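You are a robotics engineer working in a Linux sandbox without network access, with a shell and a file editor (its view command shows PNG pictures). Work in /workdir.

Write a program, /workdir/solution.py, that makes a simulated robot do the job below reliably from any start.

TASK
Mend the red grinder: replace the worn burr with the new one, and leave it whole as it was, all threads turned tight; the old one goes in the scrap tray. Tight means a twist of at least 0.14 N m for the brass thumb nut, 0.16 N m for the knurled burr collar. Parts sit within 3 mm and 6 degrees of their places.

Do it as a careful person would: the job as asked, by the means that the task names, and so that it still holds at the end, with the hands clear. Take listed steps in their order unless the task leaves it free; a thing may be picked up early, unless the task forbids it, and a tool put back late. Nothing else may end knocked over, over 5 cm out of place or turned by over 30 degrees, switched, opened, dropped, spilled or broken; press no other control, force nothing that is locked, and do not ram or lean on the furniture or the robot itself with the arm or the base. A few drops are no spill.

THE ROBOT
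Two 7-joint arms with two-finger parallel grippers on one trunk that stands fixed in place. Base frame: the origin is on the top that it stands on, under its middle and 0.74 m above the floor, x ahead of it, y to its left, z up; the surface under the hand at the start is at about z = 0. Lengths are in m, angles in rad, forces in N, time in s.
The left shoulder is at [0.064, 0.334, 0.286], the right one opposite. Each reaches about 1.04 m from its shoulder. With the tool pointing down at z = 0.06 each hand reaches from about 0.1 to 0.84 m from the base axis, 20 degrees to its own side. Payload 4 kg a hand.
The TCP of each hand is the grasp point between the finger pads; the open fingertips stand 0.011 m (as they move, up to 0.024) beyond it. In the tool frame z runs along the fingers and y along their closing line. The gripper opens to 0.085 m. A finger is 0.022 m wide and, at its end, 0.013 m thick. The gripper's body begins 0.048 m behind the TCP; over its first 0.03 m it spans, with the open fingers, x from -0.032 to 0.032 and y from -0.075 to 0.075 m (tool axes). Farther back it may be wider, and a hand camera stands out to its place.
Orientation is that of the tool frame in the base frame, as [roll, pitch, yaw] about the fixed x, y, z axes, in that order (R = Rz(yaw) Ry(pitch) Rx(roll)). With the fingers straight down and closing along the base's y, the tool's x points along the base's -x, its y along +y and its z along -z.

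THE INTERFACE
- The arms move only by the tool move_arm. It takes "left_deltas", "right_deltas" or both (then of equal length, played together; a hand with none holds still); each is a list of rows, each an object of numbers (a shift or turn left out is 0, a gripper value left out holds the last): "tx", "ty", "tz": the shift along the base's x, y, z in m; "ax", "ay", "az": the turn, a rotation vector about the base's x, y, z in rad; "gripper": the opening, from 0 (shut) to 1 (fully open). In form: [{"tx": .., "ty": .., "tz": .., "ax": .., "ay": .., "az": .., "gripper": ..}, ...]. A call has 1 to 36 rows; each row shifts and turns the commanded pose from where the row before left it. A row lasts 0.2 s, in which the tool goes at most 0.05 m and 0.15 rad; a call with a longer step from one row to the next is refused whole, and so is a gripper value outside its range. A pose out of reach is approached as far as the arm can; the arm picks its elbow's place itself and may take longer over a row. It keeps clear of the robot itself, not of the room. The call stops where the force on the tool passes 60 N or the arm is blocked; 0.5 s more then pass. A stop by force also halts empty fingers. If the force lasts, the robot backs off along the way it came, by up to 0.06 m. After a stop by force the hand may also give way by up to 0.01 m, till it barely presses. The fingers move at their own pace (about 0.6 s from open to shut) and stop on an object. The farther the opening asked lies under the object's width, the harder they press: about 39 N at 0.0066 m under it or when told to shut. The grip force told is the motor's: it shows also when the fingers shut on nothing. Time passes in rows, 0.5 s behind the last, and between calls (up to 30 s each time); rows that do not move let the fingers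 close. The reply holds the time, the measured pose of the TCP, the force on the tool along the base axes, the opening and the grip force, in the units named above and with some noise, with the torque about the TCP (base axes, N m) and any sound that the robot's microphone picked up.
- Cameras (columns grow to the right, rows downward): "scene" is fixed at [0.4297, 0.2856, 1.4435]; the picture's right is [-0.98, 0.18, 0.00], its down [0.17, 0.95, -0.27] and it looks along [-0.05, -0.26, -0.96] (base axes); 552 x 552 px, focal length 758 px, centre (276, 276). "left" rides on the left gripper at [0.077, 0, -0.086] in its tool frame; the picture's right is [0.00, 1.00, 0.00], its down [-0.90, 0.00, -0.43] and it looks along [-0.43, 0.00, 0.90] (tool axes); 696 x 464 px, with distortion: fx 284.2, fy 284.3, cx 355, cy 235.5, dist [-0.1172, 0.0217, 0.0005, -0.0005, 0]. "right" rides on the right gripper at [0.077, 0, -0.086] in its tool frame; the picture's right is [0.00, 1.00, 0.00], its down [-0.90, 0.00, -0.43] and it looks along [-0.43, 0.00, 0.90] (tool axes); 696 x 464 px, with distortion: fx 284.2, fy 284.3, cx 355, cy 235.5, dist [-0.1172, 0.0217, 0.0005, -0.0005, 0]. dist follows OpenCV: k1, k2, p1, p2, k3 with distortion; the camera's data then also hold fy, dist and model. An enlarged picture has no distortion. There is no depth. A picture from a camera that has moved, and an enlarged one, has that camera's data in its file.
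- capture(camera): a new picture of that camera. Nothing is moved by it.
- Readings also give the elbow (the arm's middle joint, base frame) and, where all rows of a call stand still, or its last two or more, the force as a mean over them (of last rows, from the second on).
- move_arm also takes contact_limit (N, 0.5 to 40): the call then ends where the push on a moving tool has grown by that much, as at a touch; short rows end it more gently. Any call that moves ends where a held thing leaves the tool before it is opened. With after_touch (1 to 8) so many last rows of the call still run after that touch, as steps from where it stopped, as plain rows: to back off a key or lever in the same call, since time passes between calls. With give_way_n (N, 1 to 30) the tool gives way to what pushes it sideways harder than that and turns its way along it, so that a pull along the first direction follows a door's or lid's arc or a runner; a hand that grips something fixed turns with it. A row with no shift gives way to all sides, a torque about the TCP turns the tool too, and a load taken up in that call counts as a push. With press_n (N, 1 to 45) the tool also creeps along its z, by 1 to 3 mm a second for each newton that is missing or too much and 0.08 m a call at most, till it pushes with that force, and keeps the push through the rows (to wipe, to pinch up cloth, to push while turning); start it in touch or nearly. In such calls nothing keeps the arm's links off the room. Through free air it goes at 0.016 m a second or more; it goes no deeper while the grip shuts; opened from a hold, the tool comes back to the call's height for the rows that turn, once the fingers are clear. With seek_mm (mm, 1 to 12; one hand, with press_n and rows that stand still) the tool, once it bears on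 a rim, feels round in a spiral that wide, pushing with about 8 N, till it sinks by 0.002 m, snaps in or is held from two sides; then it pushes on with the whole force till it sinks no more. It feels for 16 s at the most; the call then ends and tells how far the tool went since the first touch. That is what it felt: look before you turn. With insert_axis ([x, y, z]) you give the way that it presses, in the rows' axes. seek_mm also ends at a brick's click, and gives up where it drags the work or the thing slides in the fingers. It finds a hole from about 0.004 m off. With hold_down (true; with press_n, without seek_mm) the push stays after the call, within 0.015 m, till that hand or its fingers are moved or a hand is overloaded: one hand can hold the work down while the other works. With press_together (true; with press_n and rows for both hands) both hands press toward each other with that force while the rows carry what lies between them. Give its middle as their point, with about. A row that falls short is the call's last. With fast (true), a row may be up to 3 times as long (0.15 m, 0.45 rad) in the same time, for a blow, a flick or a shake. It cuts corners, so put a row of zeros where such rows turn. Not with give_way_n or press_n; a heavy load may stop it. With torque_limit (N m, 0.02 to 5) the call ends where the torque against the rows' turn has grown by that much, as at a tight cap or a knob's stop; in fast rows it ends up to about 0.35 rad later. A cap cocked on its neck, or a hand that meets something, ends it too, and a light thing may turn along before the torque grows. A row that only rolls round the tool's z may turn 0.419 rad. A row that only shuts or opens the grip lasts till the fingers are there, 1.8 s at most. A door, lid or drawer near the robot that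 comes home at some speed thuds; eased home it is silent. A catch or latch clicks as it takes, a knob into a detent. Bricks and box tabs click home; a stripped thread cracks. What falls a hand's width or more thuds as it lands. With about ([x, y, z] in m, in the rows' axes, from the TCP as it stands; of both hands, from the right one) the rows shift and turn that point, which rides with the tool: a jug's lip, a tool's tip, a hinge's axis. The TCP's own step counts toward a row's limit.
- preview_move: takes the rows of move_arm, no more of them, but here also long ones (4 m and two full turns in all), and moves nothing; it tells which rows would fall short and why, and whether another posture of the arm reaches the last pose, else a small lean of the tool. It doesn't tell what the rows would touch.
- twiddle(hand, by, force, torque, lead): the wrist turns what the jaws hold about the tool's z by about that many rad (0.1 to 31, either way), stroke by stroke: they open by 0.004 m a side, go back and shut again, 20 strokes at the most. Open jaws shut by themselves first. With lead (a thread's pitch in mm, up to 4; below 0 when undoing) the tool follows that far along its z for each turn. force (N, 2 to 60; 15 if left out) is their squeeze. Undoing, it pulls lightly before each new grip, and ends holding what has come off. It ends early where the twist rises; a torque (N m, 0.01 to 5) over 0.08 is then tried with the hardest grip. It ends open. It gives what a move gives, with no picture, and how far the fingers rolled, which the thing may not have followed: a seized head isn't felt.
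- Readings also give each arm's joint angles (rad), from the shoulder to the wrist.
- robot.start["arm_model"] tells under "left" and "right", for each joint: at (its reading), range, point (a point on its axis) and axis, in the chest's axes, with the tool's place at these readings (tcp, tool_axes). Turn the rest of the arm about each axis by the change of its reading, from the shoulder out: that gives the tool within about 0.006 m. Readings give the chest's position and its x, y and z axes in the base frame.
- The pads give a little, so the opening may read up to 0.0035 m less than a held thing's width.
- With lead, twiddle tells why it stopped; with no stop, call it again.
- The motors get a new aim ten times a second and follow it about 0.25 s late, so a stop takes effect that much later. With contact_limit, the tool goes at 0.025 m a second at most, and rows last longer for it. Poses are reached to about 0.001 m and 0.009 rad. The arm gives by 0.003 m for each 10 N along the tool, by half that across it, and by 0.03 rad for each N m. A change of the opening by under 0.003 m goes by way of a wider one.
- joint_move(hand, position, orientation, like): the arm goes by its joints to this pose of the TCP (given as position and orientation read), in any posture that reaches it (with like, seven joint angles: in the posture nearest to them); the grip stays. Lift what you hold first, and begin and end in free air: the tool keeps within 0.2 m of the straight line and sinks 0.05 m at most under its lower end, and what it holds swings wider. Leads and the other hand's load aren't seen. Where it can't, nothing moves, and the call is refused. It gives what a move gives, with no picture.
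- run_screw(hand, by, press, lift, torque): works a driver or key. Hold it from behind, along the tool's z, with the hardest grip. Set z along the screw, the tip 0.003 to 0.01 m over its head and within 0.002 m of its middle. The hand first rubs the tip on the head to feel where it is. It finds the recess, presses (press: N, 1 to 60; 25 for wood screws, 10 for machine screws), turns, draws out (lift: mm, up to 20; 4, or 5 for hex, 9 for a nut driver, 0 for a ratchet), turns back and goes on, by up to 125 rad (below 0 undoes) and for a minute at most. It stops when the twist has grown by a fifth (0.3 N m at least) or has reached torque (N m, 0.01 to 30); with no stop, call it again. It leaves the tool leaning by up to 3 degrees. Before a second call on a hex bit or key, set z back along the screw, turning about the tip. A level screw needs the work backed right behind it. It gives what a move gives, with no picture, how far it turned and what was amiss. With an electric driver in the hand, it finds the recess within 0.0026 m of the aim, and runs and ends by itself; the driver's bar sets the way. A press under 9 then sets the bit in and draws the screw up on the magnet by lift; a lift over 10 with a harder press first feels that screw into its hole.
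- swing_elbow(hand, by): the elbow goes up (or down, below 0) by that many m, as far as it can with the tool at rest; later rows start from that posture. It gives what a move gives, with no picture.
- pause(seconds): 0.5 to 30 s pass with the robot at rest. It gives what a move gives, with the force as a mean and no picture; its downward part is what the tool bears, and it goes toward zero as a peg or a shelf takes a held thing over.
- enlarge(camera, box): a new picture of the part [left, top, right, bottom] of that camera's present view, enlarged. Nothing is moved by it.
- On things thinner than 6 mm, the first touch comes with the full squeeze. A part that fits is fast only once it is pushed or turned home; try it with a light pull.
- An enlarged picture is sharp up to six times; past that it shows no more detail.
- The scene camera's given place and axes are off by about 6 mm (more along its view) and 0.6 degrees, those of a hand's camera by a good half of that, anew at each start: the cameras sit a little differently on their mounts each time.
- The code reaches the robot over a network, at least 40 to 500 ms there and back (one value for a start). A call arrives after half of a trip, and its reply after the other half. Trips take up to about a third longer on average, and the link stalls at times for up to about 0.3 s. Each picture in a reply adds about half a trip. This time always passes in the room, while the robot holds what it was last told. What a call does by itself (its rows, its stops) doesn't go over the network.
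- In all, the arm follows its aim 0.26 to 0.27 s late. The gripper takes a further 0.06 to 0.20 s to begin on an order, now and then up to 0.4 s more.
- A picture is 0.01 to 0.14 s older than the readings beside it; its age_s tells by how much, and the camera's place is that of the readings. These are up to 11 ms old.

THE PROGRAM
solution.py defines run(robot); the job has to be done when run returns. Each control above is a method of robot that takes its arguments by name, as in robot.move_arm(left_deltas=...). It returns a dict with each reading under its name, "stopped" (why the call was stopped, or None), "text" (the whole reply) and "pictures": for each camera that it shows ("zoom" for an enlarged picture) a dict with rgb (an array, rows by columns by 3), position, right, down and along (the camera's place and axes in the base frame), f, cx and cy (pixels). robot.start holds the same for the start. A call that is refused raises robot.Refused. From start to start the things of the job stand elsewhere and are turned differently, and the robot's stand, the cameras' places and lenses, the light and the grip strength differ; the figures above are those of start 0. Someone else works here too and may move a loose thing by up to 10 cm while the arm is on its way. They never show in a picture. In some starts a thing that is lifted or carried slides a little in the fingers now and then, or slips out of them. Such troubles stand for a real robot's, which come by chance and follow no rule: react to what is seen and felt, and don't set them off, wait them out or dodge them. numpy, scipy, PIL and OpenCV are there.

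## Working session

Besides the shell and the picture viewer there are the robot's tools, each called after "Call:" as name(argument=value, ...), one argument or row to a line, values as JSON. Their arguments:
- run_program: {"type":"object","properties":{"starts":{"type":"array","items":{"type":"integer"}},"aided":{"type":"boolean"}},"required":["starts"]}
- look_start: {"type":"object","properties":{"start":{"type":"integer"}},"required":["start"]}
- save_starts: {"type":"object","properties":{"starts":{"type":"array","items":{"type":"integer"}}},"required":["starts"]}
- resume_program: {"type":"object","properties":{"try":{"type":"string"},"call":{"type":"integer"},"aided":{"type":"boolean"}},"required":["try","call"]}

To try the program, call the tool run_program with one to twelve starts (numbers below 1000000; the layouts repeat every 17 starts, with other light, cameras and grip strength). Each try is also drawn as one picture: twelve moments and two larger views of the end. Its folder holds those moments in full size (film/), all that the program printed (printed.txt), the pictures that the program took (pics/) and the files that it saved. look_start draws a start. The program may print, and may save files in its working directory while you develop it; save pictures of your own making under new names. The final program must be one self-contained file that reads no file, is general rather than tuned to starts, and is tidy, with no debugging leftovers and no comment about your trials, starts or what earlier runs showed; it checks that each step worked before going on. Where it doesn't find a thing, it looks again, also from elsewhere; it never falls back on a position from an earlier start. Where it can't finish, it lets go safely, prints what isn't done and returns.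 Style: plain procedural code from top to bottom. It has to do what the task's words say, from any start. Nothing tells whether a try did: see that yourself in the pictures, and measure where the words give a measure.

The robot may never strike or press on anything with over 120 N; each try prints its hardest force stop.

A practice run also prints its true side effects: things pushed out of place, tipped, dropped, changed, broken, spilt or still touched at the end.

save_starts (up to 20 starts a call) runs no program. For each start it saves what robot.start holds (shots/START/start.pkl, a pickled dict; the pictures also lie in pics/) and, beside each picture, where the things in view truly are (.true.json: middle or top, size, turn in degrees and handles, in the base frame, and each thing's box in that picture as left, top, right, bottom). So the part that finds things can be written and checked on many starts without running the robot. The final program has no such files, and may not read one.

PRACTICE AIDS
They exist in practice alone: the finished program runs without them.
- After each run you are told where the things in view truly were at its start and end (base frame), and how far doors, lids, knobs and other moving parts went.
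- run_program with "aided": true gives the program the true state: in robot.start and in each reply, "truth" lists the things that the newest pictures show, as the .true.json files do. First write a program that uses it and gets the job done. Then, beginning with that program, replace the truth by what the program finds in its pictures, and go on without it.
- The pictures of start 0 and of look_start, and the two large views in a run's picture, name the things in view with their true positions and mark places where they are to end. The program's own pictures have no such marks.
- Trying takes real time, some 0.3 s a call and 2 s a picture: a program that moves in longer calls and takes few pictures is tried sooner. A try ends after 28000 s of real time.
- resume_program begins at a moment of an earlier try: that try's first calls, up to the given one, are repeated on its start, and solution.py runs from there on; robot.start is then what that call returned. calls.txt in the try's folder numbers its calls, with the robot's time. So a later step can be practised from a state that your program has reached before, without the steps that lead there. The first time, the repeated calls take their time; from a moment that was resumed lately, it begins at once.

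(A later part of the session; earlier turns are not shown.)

Call:
run_program(
  starts=[0,3,5,6,7,8,9,10,11,13,14,15],
  aided=true,
)

```text
start 0: the program ran to its end; ended at 78 s after 67 calls; force stops 0; side effects: none; picture: runs/011_start0/film.png
truly, at the start (base frame, m): red grinder middle [0.478, -0.14, 0.093], turned 86.0 degrees; new burr middle [0.299, 0.038, 0.012], turned -159.0 degrees; bean funnel middle [0.446, -0.138, 0.223], turned 86.0 degrees; brass thumb nut middle [0.446, -0.138, 0.183], turned 86.0 degrees; knurled burr collar middle [0.446, -0.138, 0.173], turned 86.0 degrees; scrap top [0.156, 0.099, 0.004], turned 135.0 degrees
truly, at the end (base frame, m): red grinder middle [0.478, -0.14, 0.093], turned 86.0 degrees; new burr middle [0.259, -0.178, 0.012], turned -90.0 degrees; bean funnel middle [0.52, -0.413, 0.03], turned -147.0 degrees; brass thumb nut middle [0.446, -0.138, 0.183], turned 86.0 degrees; knurled burr collar middle [0.446, -0.138, 0.173], turned 86.0 degrees; worn burr middle [0.446, -0.138, 0.164], turned 86.0 degrees; scrap top [0.156, 0.099, 0.004], turned 135.0 degrees; scrap tray middle [0.156, 0.099, 0.014], turned 135.0 degrees; leaflet middle [0.418, -0.519, 0.133], turned 154.0 degrees

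start 3: the program ran to its end; ended at 88 s after 64 calls; force stops 0; side effects: none; picture: runs/011_start3/film.png
truly, at the start (base frame, m): red grinder middle [0.461, -0.253, 0.093], turned 91.0 degrees; new burr middle [0.369, -0.053, 0.012], turned 69.0 degrees; bean funnel middle [0.43, -0.253, 0.223], turned 91.0 degrees; knurled burr collar middle [0.43, -0.253, 0.173], turned 91.0 degrees; scrap top [0.191, 0.064, 0.004], turned 135.0 degrees; leaflet middle [0.341, -0.534, 0.133], turned 121.0 degrees
truly, at the end (base frame, m): red grinder middle [0.461, -0.253, 0.093], turned 91.0 degrees; new burr middle [0.601, -0.391, 0.014], turned -23.0 degrees; bean funnel middle [0.201, -0.298, 0.029], turned -116.0 degrees; brass thumb nut middle [0.43, -0.253, 0.183], turned 91.0 degrees; knurled burr collar middle [0.43, -0.253, 0.173], turned 91.0 degrees; scrap top [0.191, 0.064, 0.004], turned 135.0 degrees; leaflet middle [0.341, -0.534, 0.133], turned 121.0 degrees

start 5: the program ran to its end; ended at 89 s after 66 calls; force stops 0; side effects: none; picture: runs/011_start5/film.png
truly, at the start (base frame, m): red grinder middle [0.499, -0.257, 0.093], turned 131.0 degrees; new burr middle [0.291, -0.078, 0.012], turned 137.0 degrees; bean funnel middle [0.476, -0.278, 0.223], turned 131.0 degrees; knurled burr collar middle [0.476, -0.278, 0.173], turned 131.0 degrees; scrap top [0.191, 0.064, 0.004], turned 135.0 degrees; leaflet middle [0.363, -0.545, 0.133], turned 141.0 degrees
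truly, at the end (base frame, m): red grinder middle [0.499, -0.257, 0.093], turned 131.0 degrees; new burr middle [0.321, -0.075, 0.014], turned -130.0 degrees; bean funnel middle [0.609, -0.392, 0.03], turned -128.0 degrees; knurled burr collar middle [0.476, -0.278, 0.173], turned 131.0 degrees; scrap top [0.191, 0.064, 0.004], turned 135.0 degrees; scrap tray middle [0.191, 0.064, 0.014], turned 135.0 degrees

start 6: the program ran to its end; ended at 79 s after 67 calls; force stops 0; side effects: none; picture: runs/011_start6/film.png
truly, at the start (base frame, m): red grinder middle [0.366, -0.065, 0.093], turned 133.0 degrees; new burr middle [0.261, 0.046, 0.012], turned 61.0 degrees; bean funnel middle [0.343, -0.087, 0.223], turned 133.0 degrees; brass thumb nut middle [0.343, -0.087, 0.183], turned 133.0 degrees; knurled burr collar middle [0.343, -0.087, 0.173], turned 133.0 degrees; scrap top [0.18, 0.15, 0.004], turned -136.0 degrees; scrap tray middle [0.18, 0.15, 0.014], turned -136.0 degrees
truly, at the end (base frame, m): red grinder middle [0.366, -0.065, 0.093], turned 133.0 degrees; new burr middle [0.434, -0.275, 0.012], turned -8.0 degrees; bean funnel middle [0.024, -0.083, 0.028], turned -135.0 degrees; brass thumb nut middle [0.343, -0.087, 0.183], turned 133.0 degrees; knurled burr collar middle [0.343, -0.087, 0.173], turned 133.0 degrees; scrap top [0.18, 0.15, 0.004], turned -136.0 degrees; leaflet middle [0.331, -0.567, 0.133], turned 142.0 degrees

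start 7: the program ran to its end; ended at 94 s after 64 calls; force stops 0; side effects: none; picture: runs/011_start7/film.png
truly, at the start (base frame, m): red grinder middle [0.349, -0.146, 0.093], turned 115.0 degrees; new burr middle [0.341, 0.059, 0.012], turned -152.0 degrees; bean funnel middle [0.32, -0.16, 0.223], turned 115.0 degrees; brass thumb nut middle [0.32, -0.16, 0.183], turned 115.0 degrees; knurled burr collar middle [0.32, -0.16, 0.173], turned 115.0 degrees; scrap top [0.12, 0.064, 0.004], turned 135.0 degrees
truly, at the end (base frame, m): red grinder middle [0.349, -0.146, 0.093], turned 115.0 degrees; new burr middle [0.636, -0.333, 0.012], turned -155.0 degrees; bean funnel middle [0.391, -0.363, 0.028], turned 18.0 degrees; brass thumb nut middle [0.32, -0.16, 0.183], turned 115.0 degrees; knurled burr collar middle [0.32, -0.16, 0.173], turned 115.0 degrees; scrap top [0.12, 0.064, 0.004], turned 135.0 degrees; leaflet middle [0.396, -0.543, 0.133], turned 142.0 degrees

start 8: the program ran to its end; ended at 77 s after 65 calls; force stops 0; side effects: none; picture: runs/011_start8/film.png
truly, at the start (base frame, m): red grinder middle [0.514, -0.182, 0.093], turned 122.0 degrees; new burr middle [0.407, 0.082, 0.012], turned 104.0 degrees; bean funnel middle [0.487, -0.198, 0.223], turned 122.0 degrees; brass thumb nut middle [0.487, -0.198, 0.183], turned 122.0 degrees; knurled burr collar middle [0.487, -0.198, 0.173], turned 122.0 degrees; scrap top [0.296, -0.004, 0.004], turned -120.0 degrees; scrap tray middle [0.296, -0.004, 0.014], turned -120.0 degrees
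truly, at the end (base frame, m): red grinder middle [0.514, -0.182, 0.093], turned 122.0 degrees; new burr middle [0.655, -0.352, 0.012], turned 65.0 degrees; bean funnel middle [0.49, -0.372, 0.028], turned -98.0 degrees; brass thumb nut middle [0.487, -0.198, 0.183], turned 122.0 degrees; knurled burr collar middle [0.487, -0.198, 0.173], turned 122.0 degrees; worn burr middle [0.487, -0.198, 0.164], turned 122.0 degrees; scrap top [0.296, -0.004, 0.004], turned -120.0 degrees; leaflet middle [0.381, -0.556, 0.133], turned 145.0 degrees

start 9: the program ran to its end; ended at 92 s after 66 calls; force stops 0; side effects: none; picture: runs/011_start9/film.png
truly, at the start (base frame, m): red grinder middle [0.358, -0.2, 0.093], turned 122.0 degrees; new burr middle [0.324, -0.052, 0.012], turned -19.0 degrees; bean funnel middle [0.332, -0.216, 0.223], turned 122.0 degrees; knurled burr collar middle [0.332, -0.216, 0.173], turned 122.0 degrees; scrap top [0.212, 0.156, 0.004], turned 138.0 degrees; leaflet middle [0.362, -0.548, 0.133], turned 128.0 degrees
truly, at the end (base frame, m): red grinder middle [0.358, -0.2, 0.093], turned 122.0 degrees; new burr middle [0.169, -0.191, 0.012], turned -37.0 degrees; bean funnel middle [0.492, -0.418, 0.028], turned -98.0 degrees; knurled burr collar middle [0.332, -0.216, 0.173], turned 122.0 degrees; scrap top [0.212, 0.156, 0.004], turned 138.0 degrees

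start 10: the program ran to its end; ended at 83 s after 68 calls; force stops 0; side effects: none; picture: runs/011_start10/film.png
truly, at the start (base frame, m): red grinder middle [0.486, -0.117, 0.093], turned 108.0 degrees; new burr middle [0.339, 0.123, 0.012], turned 30.0 degrees; bean funnel middle [0.456, -0.127, 0.223], turned 108.0 degrees; knurled burr collar middle [0.456, -0.127, 0.173], turned 108.0 degrees; scrap top [0.191, 0.064, 0.004], turned 135.0 degrees; leaflet middle [0.356, -0.521, 0.133], turned 116.0 degrees
truly, at the end (base frame, m): red grinder middle [0.486, -0.117, 0.093], turned 108.0 degrees; new burr middle [0.308, -0.236, 0.012], turned -6.0 degrees; bean funnel middle [0.532, -0.42, 0.029], turned 36.0 degrees; knurled burr collar middle [0.456, -0.127, 0.173], turned 108.0 degrees; scrap top [0.191, 0.064, 0.004], turned 135.0 degrees; leaflet middle [0.356, -0.521, 0.133], turned 116.0 degrees; scrap tray middle [0.191, 0.064, 0.014], turned 135.0 degrees

start 11: the program ran to its end; ended at 88 s after 65 calls; force stops 0; side effects: none; picture: runs/011_start11/film.png
truly, at the start (base frame, m): red grinder middle [0.344, -0.183, 0.093], turned 114.0 degrees; new burr middle [0.132, 0.176, 0.012], turned -8.0 degrees; bean funnel middle [0.316, -0.196, 0.223], turned 114.0 degrees; brass thumb nut middle [0.316, -0.196, 0.183], turned 114.0 degrees; knurled burr collar middle [0.316, -0.196, 0.173], turned 114.0 degrees; scrap top [0.305, 0.066, 0.004], turned 177.0 degrees; scrap tray middle [0.305, 0.066, 0.014], turned 177.0 degrees; leaflet middle [0.342, -0.611, 0.133], turned 132.0 degrees
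truly, at the end (base frame, m): red grinder middle [0.344, -0.183, 0.093], turned 114.0 degrees; new burr middle [0.134, -0.096, 0.012], turned -48.0 degrees; bean funnel middle [0.464, -0.324, 0.03], turned -69.0 degrees; brass thumb nut middle [0.316, -0.196, 0.183], turned 114.0 degrees; knurled burr collar middle [0.316, -0.196, 0.173], turned 114.0 degrees; scrap top [0.305, 0.066, 0.004], turned 177.0 degrees; scrap tray middle [0.305, 0.066, 0.014], turned 177.0 degrees

start 13: the program ran to its end; ended at 77 s after 64 calls; force stops 0; side effects: none; picture: runs/011_start13/film.png
truly, at the start (base frame, m): red grinder middle [0.378, -0.118, 0.093], turned 158.0 degrees; new burr middle [0.318, 0.157, 0.012], turned -38.0 degrees; bean funnel middle [0.366, -0.147, 0.223], turned 158.0 degrees; brass thumb nut middle [0.366, -0.147, 0.183], turned 158.0 degrees; knurled burr collar middle [0.366, -0.147, 0.173], turned 158.0 degrees; scrap top [0.191, 0.134, 0.004], turned 135.0 degrees; scrap tray middle [0.191, 0.134, 0.014], turned 135.0 degrees
truly, at the end (base frame, m): red grinder middle [0.378, -0.118, 0.093], turned 158.0 degrees; new burr middle [0.181, -0.11, 0.012], turned -29.0 degrees; bean funnel middle [0.46, -0.287, 0.029], turned -77.0 degrees; brass thumb nut middle [0.366, -0.147, 0.183], turned 158.0 degrees; knurled burr collar middle [0.366, -0.147, 0.173], turned 158.0 degrees; worn burr middle [0.366, -0.147, 0.164], turned 158.0 degrees; scrap top [0.191, 0.134, 0.004], turned 135.0 degrees; scrap tray middle [0.191, 0.134, 0.014], turned 135.0 degrees

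start 14: the program ran to its end; ended at 102 s after 63 calls; force stops 0; side effects: none; picture: runs/011_start14/film.png
truly, at the start (base frame, m): red grinder middle [0.401, -0.025, 0.093], turned 113.0 degrees; new burr middle [0.329, -0.17, 0.012], turned 47.0 degrees; bean funnel middle [0.372, -0.037, 0.223], turned 113.0 degrees; brass thumb nut middle [0.372, -0.037, 0.183], turned 113.0 degrees; knurled burr collar middle [0.372, -0.037, 0.173], turned 113.0 degrees; scrap top [0.253, 0.171, 0.004], turned -96.0 degrees; scrap tray middle [0.253, 0.171, 0.014], turned -96.0 degrees
truly, at the end (base frame, m): red grinder middle [0.401, -0.025, 0.093], turned 113.0 degrees; new burr middle [0.192, -0.058, 0.012], turned -121.0 degrees; bean funnel middle [0.671, -0.231, 0.028], turned -86.0 degrees; brass thumb nut middle [0.372, -0.037, 0.183], turned 113.0 degrees; knurled burr collar middle [0.372, -0.037, 0.173], turned 113.0 degrees; scrap top [0.253, 0.171, 0.004], turned -96.0 degrees; scrap tray middle [0.253, 0.171, 0.014], turned -96.0 degrees

start 15: the program ran to its end; ended at 85 s after 67 calls; force stops 0; side effects: none; picture: runs/011_start15/film.png
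truly, at the start (base frame, m): red grinder middle [0.435, -0.234, 0.093], turned -175.0 degrees; new burr middle [0.269, -0.115, 0.012], turned -178.0 degrees; bean funnel middle [0.437, -0.266, 0.223], turned -175.0 degrees; knurled burr collar middle [0.437, -0.266, 0.173], turned -175.0 degrees; scrap top [0.307, 0.016, 0.004], turned -51.0 degrees; leaflet middle [0.319, -0.54, 0.133], turned 125.0 degrees; scrap tray middle [0.307, 0.016, 0.014], turned -51.0 degrees
truly, at the end (base frame, m): red grinder middle [0.435, -0.234, 0.093], turned -175.0 degrees; new burr middle [0.214, -0.277, 0.012], turned 114.0 degrees; bean funnel middle [0.661, -0.337, 0.029], turned -69.0 degrees; brass thumb nut middle [0.437, -0.266, 0.183], turned -175.0 degrees; knurled burr collar middle [0.437, -0.266, 0.173], turned -175.0 degrees; scrap top [0.307, 0.016, 0.004], turned -51.0 degrees; leaflet middle [0.319, -0.54, 0.133], turned 125.0 degrees; scrap tray middle [0.307, 0.016, 0.014], turned -51.0 degrees
```

```bash
cd /workdir && ls && cat skel.py && cat logs.py mont.py ortho0.py
```

```text
lib0.py
logs.py
mont.py
ortho0.py
pics
runs
shots
skel.py
solution.py
start0
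v
import numpy as np, cv2, time, pickle
from scipy.spatial.transform import Rotation as Rot
H='right'
arm={}
LOG=[]
T0=time.time()
def down(yaw): return Rot.from_euler('z',yaw)*Rot.from_matrix(np.diag([-1.,1,-1]))
def note(r):
    arm['r']=r; arm['at']=np.array(r[H+'_position']); arm['R']=Rot.from_euler('xyz',r[H+'_orientation']); return r
def sync():
    e=(arm['R']*down(arm['yaw']).inv()).as_rotvec()
    arm['yaw']+=e[2]; arm['aim']=arm['at'].copy(); arm['aimR']=arm['R']
def show(tag):
    r=arm['r']; e=(arm['R']*down(arm['yaw']).inv()).as_rotvec()
    print(tag,'W%.0f'%(time.time()-T0),'t',r['time_s'],r[H+'_position'],'yaw %.2f'%arm['yaw'],np.round(e,3),'F',r.get(H+'_mean force',r[H+'_force']),'M',r[H+'_ft_torque'][2],'o',r[H+'_opening'],r[H+'_grasp_force'],'j',r[H+'_joint angles'][0],r[H+'_joint angles'][2],r[H+'_joint angles'][6],(r['stopped'] or '')[:110],r.get('sound') or '')
def rows(robot,rs,**kw):
    rs=[{k:float(v) for k,v in r.items()} for r in rs]
    r=note(robot.move_arm(right_deltas=rs,**kw))
    n=len(rs)
    if r['stopped'] and 'in row' in r['stopped']: n=int(r['stopped'].split('in row')[1].split()[0].strip(':,'))
    for x in rs[:n]:
        arm['aim']=arm['aim']+[x.get(k,0) for k in ('tx','ty','tz')]; arm['aimR']=Rot.from_rotvec([x.get(k,0) for k in ('ax','ay','az')])*arm['aimR']; arm['yaw']+=x.get('az',0)
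    if r['stopped'] or 'press_n' in kw: sync()
    for l in r['text'].split('\n'):
        if not l.startswith(('left_','right_','chest','time_s','stopped')) and 'joints allow' not in l: print('      |',l)
    return r
def go(robot,p,yaw=None,grip=None,step=0.045,**kw):
    if yaw is None: yaw=arm['yaw']
    d=np.array(p)-arm['aim']; w=(down(arm['yaw'])*arm['aimR'].inv()).as_rotvec(); w[2]=yaw-arm['yaw']
    n=max(1,int(np.ceil(max(np.linalg.norm(d)/step,np.linalg.norm(w)/0.145))))
    row=dict(tx=d[0]/n,ty=d[1]/n,tz=d[2]/n,ax=0,ay=0,az=w[2]/n)
    rs=[dict(row) for i in range(n)]; rs[0].update(ax=w[0],ay=w[1])
    if grip is not None: rs[0]['gripper']=grip
    while rs:
        r=rows(robot,rs[:36],**kw); rs=rs[36:]
        if r['stopped']: break
    return r
def settle(robot,p):
    for i in range(4):
        e=np.array(p)-arm['at']
        if np.linalg.norm(e[:2])<0.0006 and abs(e[2])<0.001: break
        rows(robot,[dict(tx=0.7*e[0],ty=0.7*e[1],tz=0.7*e[2]),{}])
def grip(robot,g): return rows(robot,[dict(gripper=g),{},{}])
def look(robot,tag,name=None,box=None):
    r=robot.capture(camera=H) if box is None else robot.enlarge(camera=H,box=box)
    T={x['name']:x for x in r['truth']}
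    arm['T'].update(T)
    pic=r['pictures'][H if box is None else 'zoom']
    LOG.append(dict(tag=tag,pic=pic,at=arm['at'],R=arm['R'].as_matrix(),truth=dict(arm['T']),seen=list(T),opening=arm['r'][H+'_opening']))
    arm['pic']=pic if box is None else arm['pic']
    if name:
        t=T.get(name)
        print('   ',tag,name,t and (t['centre'],t['yaw'],t['tilt'],'rel',np.round(1000*(np.array(t['centre'])-arm['at']),1)))
    return T
def zoom(robot,tag,P,size,name=None):
    R=arm['R'].as_matrix(); q=R.T@(np.array(P)-arm['at'])-[0.077,0,-0.086]
    z=q@[-0.43,0,0.903]; x=q[1]/z; y=q@[-0.903,0,-0.43]/z; r2=x*x+y*y; s=1-0.1172*r2+0.0217*r2*r2
    u,v=355+284*x*s,235.5+284*y*s; k=max(39,284*size/z)
    return look(robot,tag,name,[int(max(0,u-k)),int(max(0,v-k)),int(min(696,u+k)),int(min(464,v+k))])
def xy(name): return np.array(arm['T'][name].get('centre',arm['T'][name].get('top'))[:2])
HIGH=0.30
def travel(robot,p,yaw=None,grip=None):
    if arm['aim'][2]<HIGH-0.005: go(robot,[*arm['aim'][:2],HIGH])
    go(robot,[p[0],p[1],HIGH],yaw,grip)
def free_yaw(p):
    g=xy('red grinder'); a=np.arctan2(*(p-g)[::-1])-np.pi
    a=(a+2.8+np.pi)%(2*np.pi)-np.pi-2.8
    return float(np.clip(a,-4.6,-0.8))
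def spot(taken):
    best=None
    for x in np.arange(0.16,0.7,0.02):
        for y in np.arange(-0.4,0.1,0.02):
            p=np.array([x,y])
            c=min([np.linalg.norm(p-xy('red grinder'))-0.10,np.linalg.norm(p-xy('new burr'))-0.02,np.linalg.norm(p-xy('scrap'))-0.06,np.linalg.norm(p)-0.08,np.linalg.norm(p-[0.06,-0.33])-0.08,(0.5-x-y)*0.7,(x+y+0.06)*0.7+0.0 if x>0.3 else y+0.35]+[np.linalg.norm(p-q)-0.03 for q in taken])
            s=min(c,0.1)-0.02*np.linalg.norm(p-xy('red grinder'))
            if best is None or s>best[0]: best=(s,p)
    print('spot',best); return best[1]
def put(robot,name,p,z,height,openg,yaw=None):
    yaw=free_yaw(p) if yaw is None else yaw
    travel(robot,p,yaw); show('carried'); look(robot,'carried',name)
    go(robot,[*p,z+0.012]); go(robot,[*p,z-0.015],step=0.002,contact_limit=3); show('put')
    grip(robot,openg); go(robot,[*arm['aim'][:2],height+0.06]); look(robot,'placed',name); zoom(robot,'placed',[*p,height],0.06 if height>0.04 else 0.035)
def pick(robot,name,z,height,openg):
    for k in range(4):
        p=xy(name); travel(robot,p,free_yaw(p),openg); look(robot,'high',name)
        if np.linalg.norm(p-xy(name))>0.005: continue
        go(robot,[*p,height+0.05]); zoom(robot,'hover',[*p,height],0.06 if height>0.04 else 0.035,name)
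        if np.linalg.norm(p-xy(name))>0.005: continue
        p=xy(name); go(robot,[*p,z],step=0.012); settle(robot,[*p,z]); grip(robot,0); show('picked')
        inhand(robot,'gripped',name,height-z)
        if arm['r'][H+'_opening']>0.01: return
        grip(robot,openg)
def inhand(robot,tag,name,dz):
    zoom(robot,tag,arm['at']+[0,0,dz],0.05 if 'funnel' in name or 'collar' in name else 0.025,name)
def unscrew(robot,name,g,z,pitch,openg):
    travel(robot,g,-4.6,openg); go(robot,[*g,z+0.05]); zoom(robot,'above',[*g,z-0.005],0.05,name); go(robot,[*g,z],step=0.012); settle(robot,[*g,z])
    for k in range(14):
        pre=[dict(tz=-0.0025),dict(gripper=openg)]+[dict(az=-0.41)]*10+[{}] if k else []
        r=rows(robot,pre+[dict(gripper=0)]+[dict(az=0.41,tz=pitch*0.41/6.283)]*10+[dict(tz=0.00125)]*2+[{}]*3); show('undo')
        if r[H+'_mean force'][2]>-(4.5 if 'collar' in name else 2.5):
            r=rows(robot,[dict(tz=0.00125)]*2+[{}]*3); show('pull')
            if r[H+'_mean force'][2]>-4.5: break
            rows(robot,[dict(tz=-0.0025)])
    go(robot,[*g,z+0.04],step=0.01); show('off'); inhand(robot,'lifted',name,0)
def seat(robot,name,g,z,top,dz,yaw):
    travel(robot,g,yaw); go(robot,[*g,top+0.015]); inhand(robot,'before',name,dz)
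    if arm['r'][H+'_opening']<0.01: raise RuntimeError('dropped')
    aim=g-(xy(name)-arm['at'][:2])
    go(robot,[*aim,top+0.004]); settle(robot,[*aim,top+0.004]); show('aimed')
    go(robot,[*arm['aim'][:2],z-0.008],step=0.0015,contact_limit=4); show('seat'); inhand(robot,'seated',name,dz)
    if arm['at'][2]>z+0.003:
        rows(robot,[{}]*3,press_n=6,seek_mm=4); show('seek'); inhand(robot,'seated',name,dz)
def screw(robot,name,g,pitch,openg,total):
    done=0
    for k in range(16):
        pre=[dict(gripper=openg)]+[dict(az=0.41)]*10+[{},dict(gripper=0)] if k else []
        if pre: rows(robot,pre); settle(robot,[*g,arm['at'][2]]) if k==1 else None
        fast=int(np.clip((total-1.0-done)/0.41,0,10)); slow=min(int((10-fast)*0.41/0.12),26)
        y0=arm['yaw']
        r=rows(robot,[dict(az=-0.41,tz=-pitch*0.41/6.283)]*fast+[dict(az=-0.12,tz=-pitch*0.12/6.283)]*slow,torque_limit=0.2); done+=y0-arm['yaw']; show('screw %.2f'%done)
        if r['stopped']: break
    for k in range(12):
        r=rows(robot,[dict(az=-0.02)]); print('tight',round(arm['yaw'],3),r[H+'_ft_torque'][2])
        if r[H+'_ft_torque'][2]>0.3: break
    grip(robot,openg); go(robot,[*g,arm['aim'][2]+0.05]); zoom(robot,'done',[*g,arm['aim'][2]-0.055],0.05,name)
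def job(robot):
    note(robot.start); arm['yaw']=0; sync(); arm['T']={x['name']:x for x in robot.start['truth']}
    d=np.array([0.27,0.45,0.45])-robot.start['left_position']; n=int(np.linalg.norm(d)/0.045)+1
    note(robot.move_arm(left_deltas=[dict(tx=d[0]/n,ty=d[1]/n,tz=d[2]/n)]*n))
    go(robot,[0.36,-0.2,0.45],-np.pi/2); look(robot,'survey'); show('survey')
    go(robot,[0.30,0.08,0.45]); look(robot,'survey'); show('survey')
    g=xy('bean funnel')
    for yaw,z,off in ((-0.8,0.38,0.0),(-2.3,0.30,0.04),(-3.9,0.36,0.05),(-3.9,0.285,0)):
        go(robot,[g[0]+off*np.cos(yaw),g[1]+off*np.sin(yaw),z],yaw); rows(robot,[{}]); look(robot,'cal'); zoom(robot,'cal',[*g,0.251],0.045); show('cal')
    taken=[]
    for i in range(3): taken.append(spot(taken))
    F,C,N='bean funnel','knurled burr collar','brass thumb nut'
    go(robot,[*g,0.243],step=0.012); settle(robot,[*g,0.243]); grip(robot,0); show('funnel'); inhand(robot,'gripped',F,0.008)
    go(robot,[*g,0.27],step=0.005); show('lift')
    put(robot,F,taken[0],0.048,0.056,1)
    unscrew(robot,C,g,0.195,0.0015,0.88); put(robot,C,taken[1],0.055,0.066,1)
    unscrew(robot,N,g,0.2015,0.001,0.4); put(robot,N,taken[2],0.026,0.015,0.55)
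    travel(robot,g,-2,0.6); go(robot,[*g,0.225]); zoom(robot,'above',[*g,0.176],0.04,'worn burr'); go(robot,[*g,0.1765],step=0.008); settle(robot,[*g,0.1765]); grip(robot,0); show('worn')
    go(robot,[*g,0.22],step=0.005); show('lift'); zoom(robot,'spindle',[*g,0.17],0.05,'worn burr')
    put(robot,'worn burr',xy('scrap'),0.029,0.028,0.55,-1.6)
    pick(robot,'new burr',0.0245,0.024,0.7); seat(robot,'new burr',g,0.1765,0.211,0,-2.0); grip(robot,0.55); go(robot,[*g,0.23]); zoom(robot,'done',[*g,0.176],0.04,'new burr')
    pick(robot,N,0.025,0.015,0.6); seat(robot,N,g,0.207,0.211,-0.01,-0.6); screw(robot,N,g,0.001,0.4,37.7)
    pick(robot,C,0.055,0.066,1); seat(robot,C,g,0.198,0.246,0.011,-0.6); screw(robot,C,g,0.0015,0.88,12.5)
    pick(robot,F,0.048,0.056,1); seat(robot,F,g,0.243,0.254,0.008,-2.0); grip(robot,1); go(robot,[*g,0.32]); look(robot,'end',F)
def run(robot):
    try: job(robot)
    except RuntimeError as e:
        print('FAILED',e); travel(robot,[0.3,-0.1]); look(robot,'lost')
    finally:
        for l in LOG: l['pic']=dict(l['pic'],rgb=cv2.imencode('.png',l['pic']['rgb'])[1])
        pickle.dump(LOG,open('log.pkl','wb'))
    print('.'*2500)
import pickle,cv2,numpy as np
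def load(run):
    L=pickle.load(open(f'runs/{run}/log.pkl','rb'))
    for l in L: l['pic']['rgb']=cv2.imdecode(l['pic']['rgb'],1)
    return L
import sys,cv2,numpy as np,os
def mont(files,out,cols=3,w=600):
    ims=[]
    for f in files:
        im=cv2.imread(f) if isinstance(f,str) else f
        s=w/im.shape[1]; im=cv2.resize(im,None,fx=s,fy=s,interpolation=cv2.INTER_AREA if s<1 else cv2.INTER_CUBIC)
        im=im[:,:w]
        if isinstance(f,str): cv2.putText(im,os.path.basename(f)[:-4],(5,18),0,0.6,(0,255,255),2)
        ims.append(im)
    rows=[]
    for i in range(0,len(ims),cols):
        r=ims[i:i+cols]; h=max(x.shape[0] for x in r)
        row=np.zeros((h,w*cols,3),np.uint8)
        for j,x in enumerate(r): row[:x.shape[0],j*w:j*w+x.shape[1]]=x
        rows.append(row)
    cv2.imwrite(out,np.vstack(rows))
if __name__=='__main__':
    mont(sys.argv[4:],sys.argv[1],int(sys.argv[2]),int(sys.argv[3]))
import pickle,numpy as np,cv2
from mont import mont
def project(c,P):
    d=P-c['position']; z=d@c['along']; x=d@c['right']/z; y=d@c['down']/z
    if 'dist' in c:
        k1,k2,p1,p2,k3=c['dist']; r2=x*x+y*y; s=1+k1*r2+k2*r2**2+k3*r2**3
        x,y=x*s+2*p1*x*y+p2*(r2+2*x*x),y*s+p1*(r2+2*y*y)+2*p2*x*y
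    u=c['f']*x+c['cx']; v=c.get('fy',c['f'])*y+c['cy']
    u[z<=0]=-1
    return u,v
ims=[]
for i in range(17):
    s=pickle.load(open(f'shots/{i}/start.pkl','rb'))
    X,Y=np.meshgrid(np.arange(1.0,-0.2,-0.003),np.arange(0.5,-0.9,-0.003),indexing='ij')
    P=np.dstack([X,Y,0*X]); c=s['pictures']['scene']
    u,v=project(c,P)
    im=cv2.remap(c['rgb'][:,:,::-1].copy(),u.astype('f'),v.astype('f'),1)
    for x in np.arange(0,1,0.2):
        for y in np.arange(-0.8,0.5,0.2): cv2.circle(im,(int((0.5-y)/0.003),int((1-x)/0.003)),2 if abs(x)+abs(y)>1e-6 else 5,(0,255,0),-1)
    cv2.putText(im,str(i),(10,30),0,1,(0,255,255),2)
    ims.append(im)
    print(i,{k:round(float(v),1) for k,v in s['pictures']['right'].items() if k in('f','fy','cx','cy')},s['pictures']['right']['dist'],s['pictures']['right']['rgb'].shape)
mont([ims[i] for i in (0,1,2,3,4,7,8,9,11,13,14,15)],'v/a.png',4,440)
```

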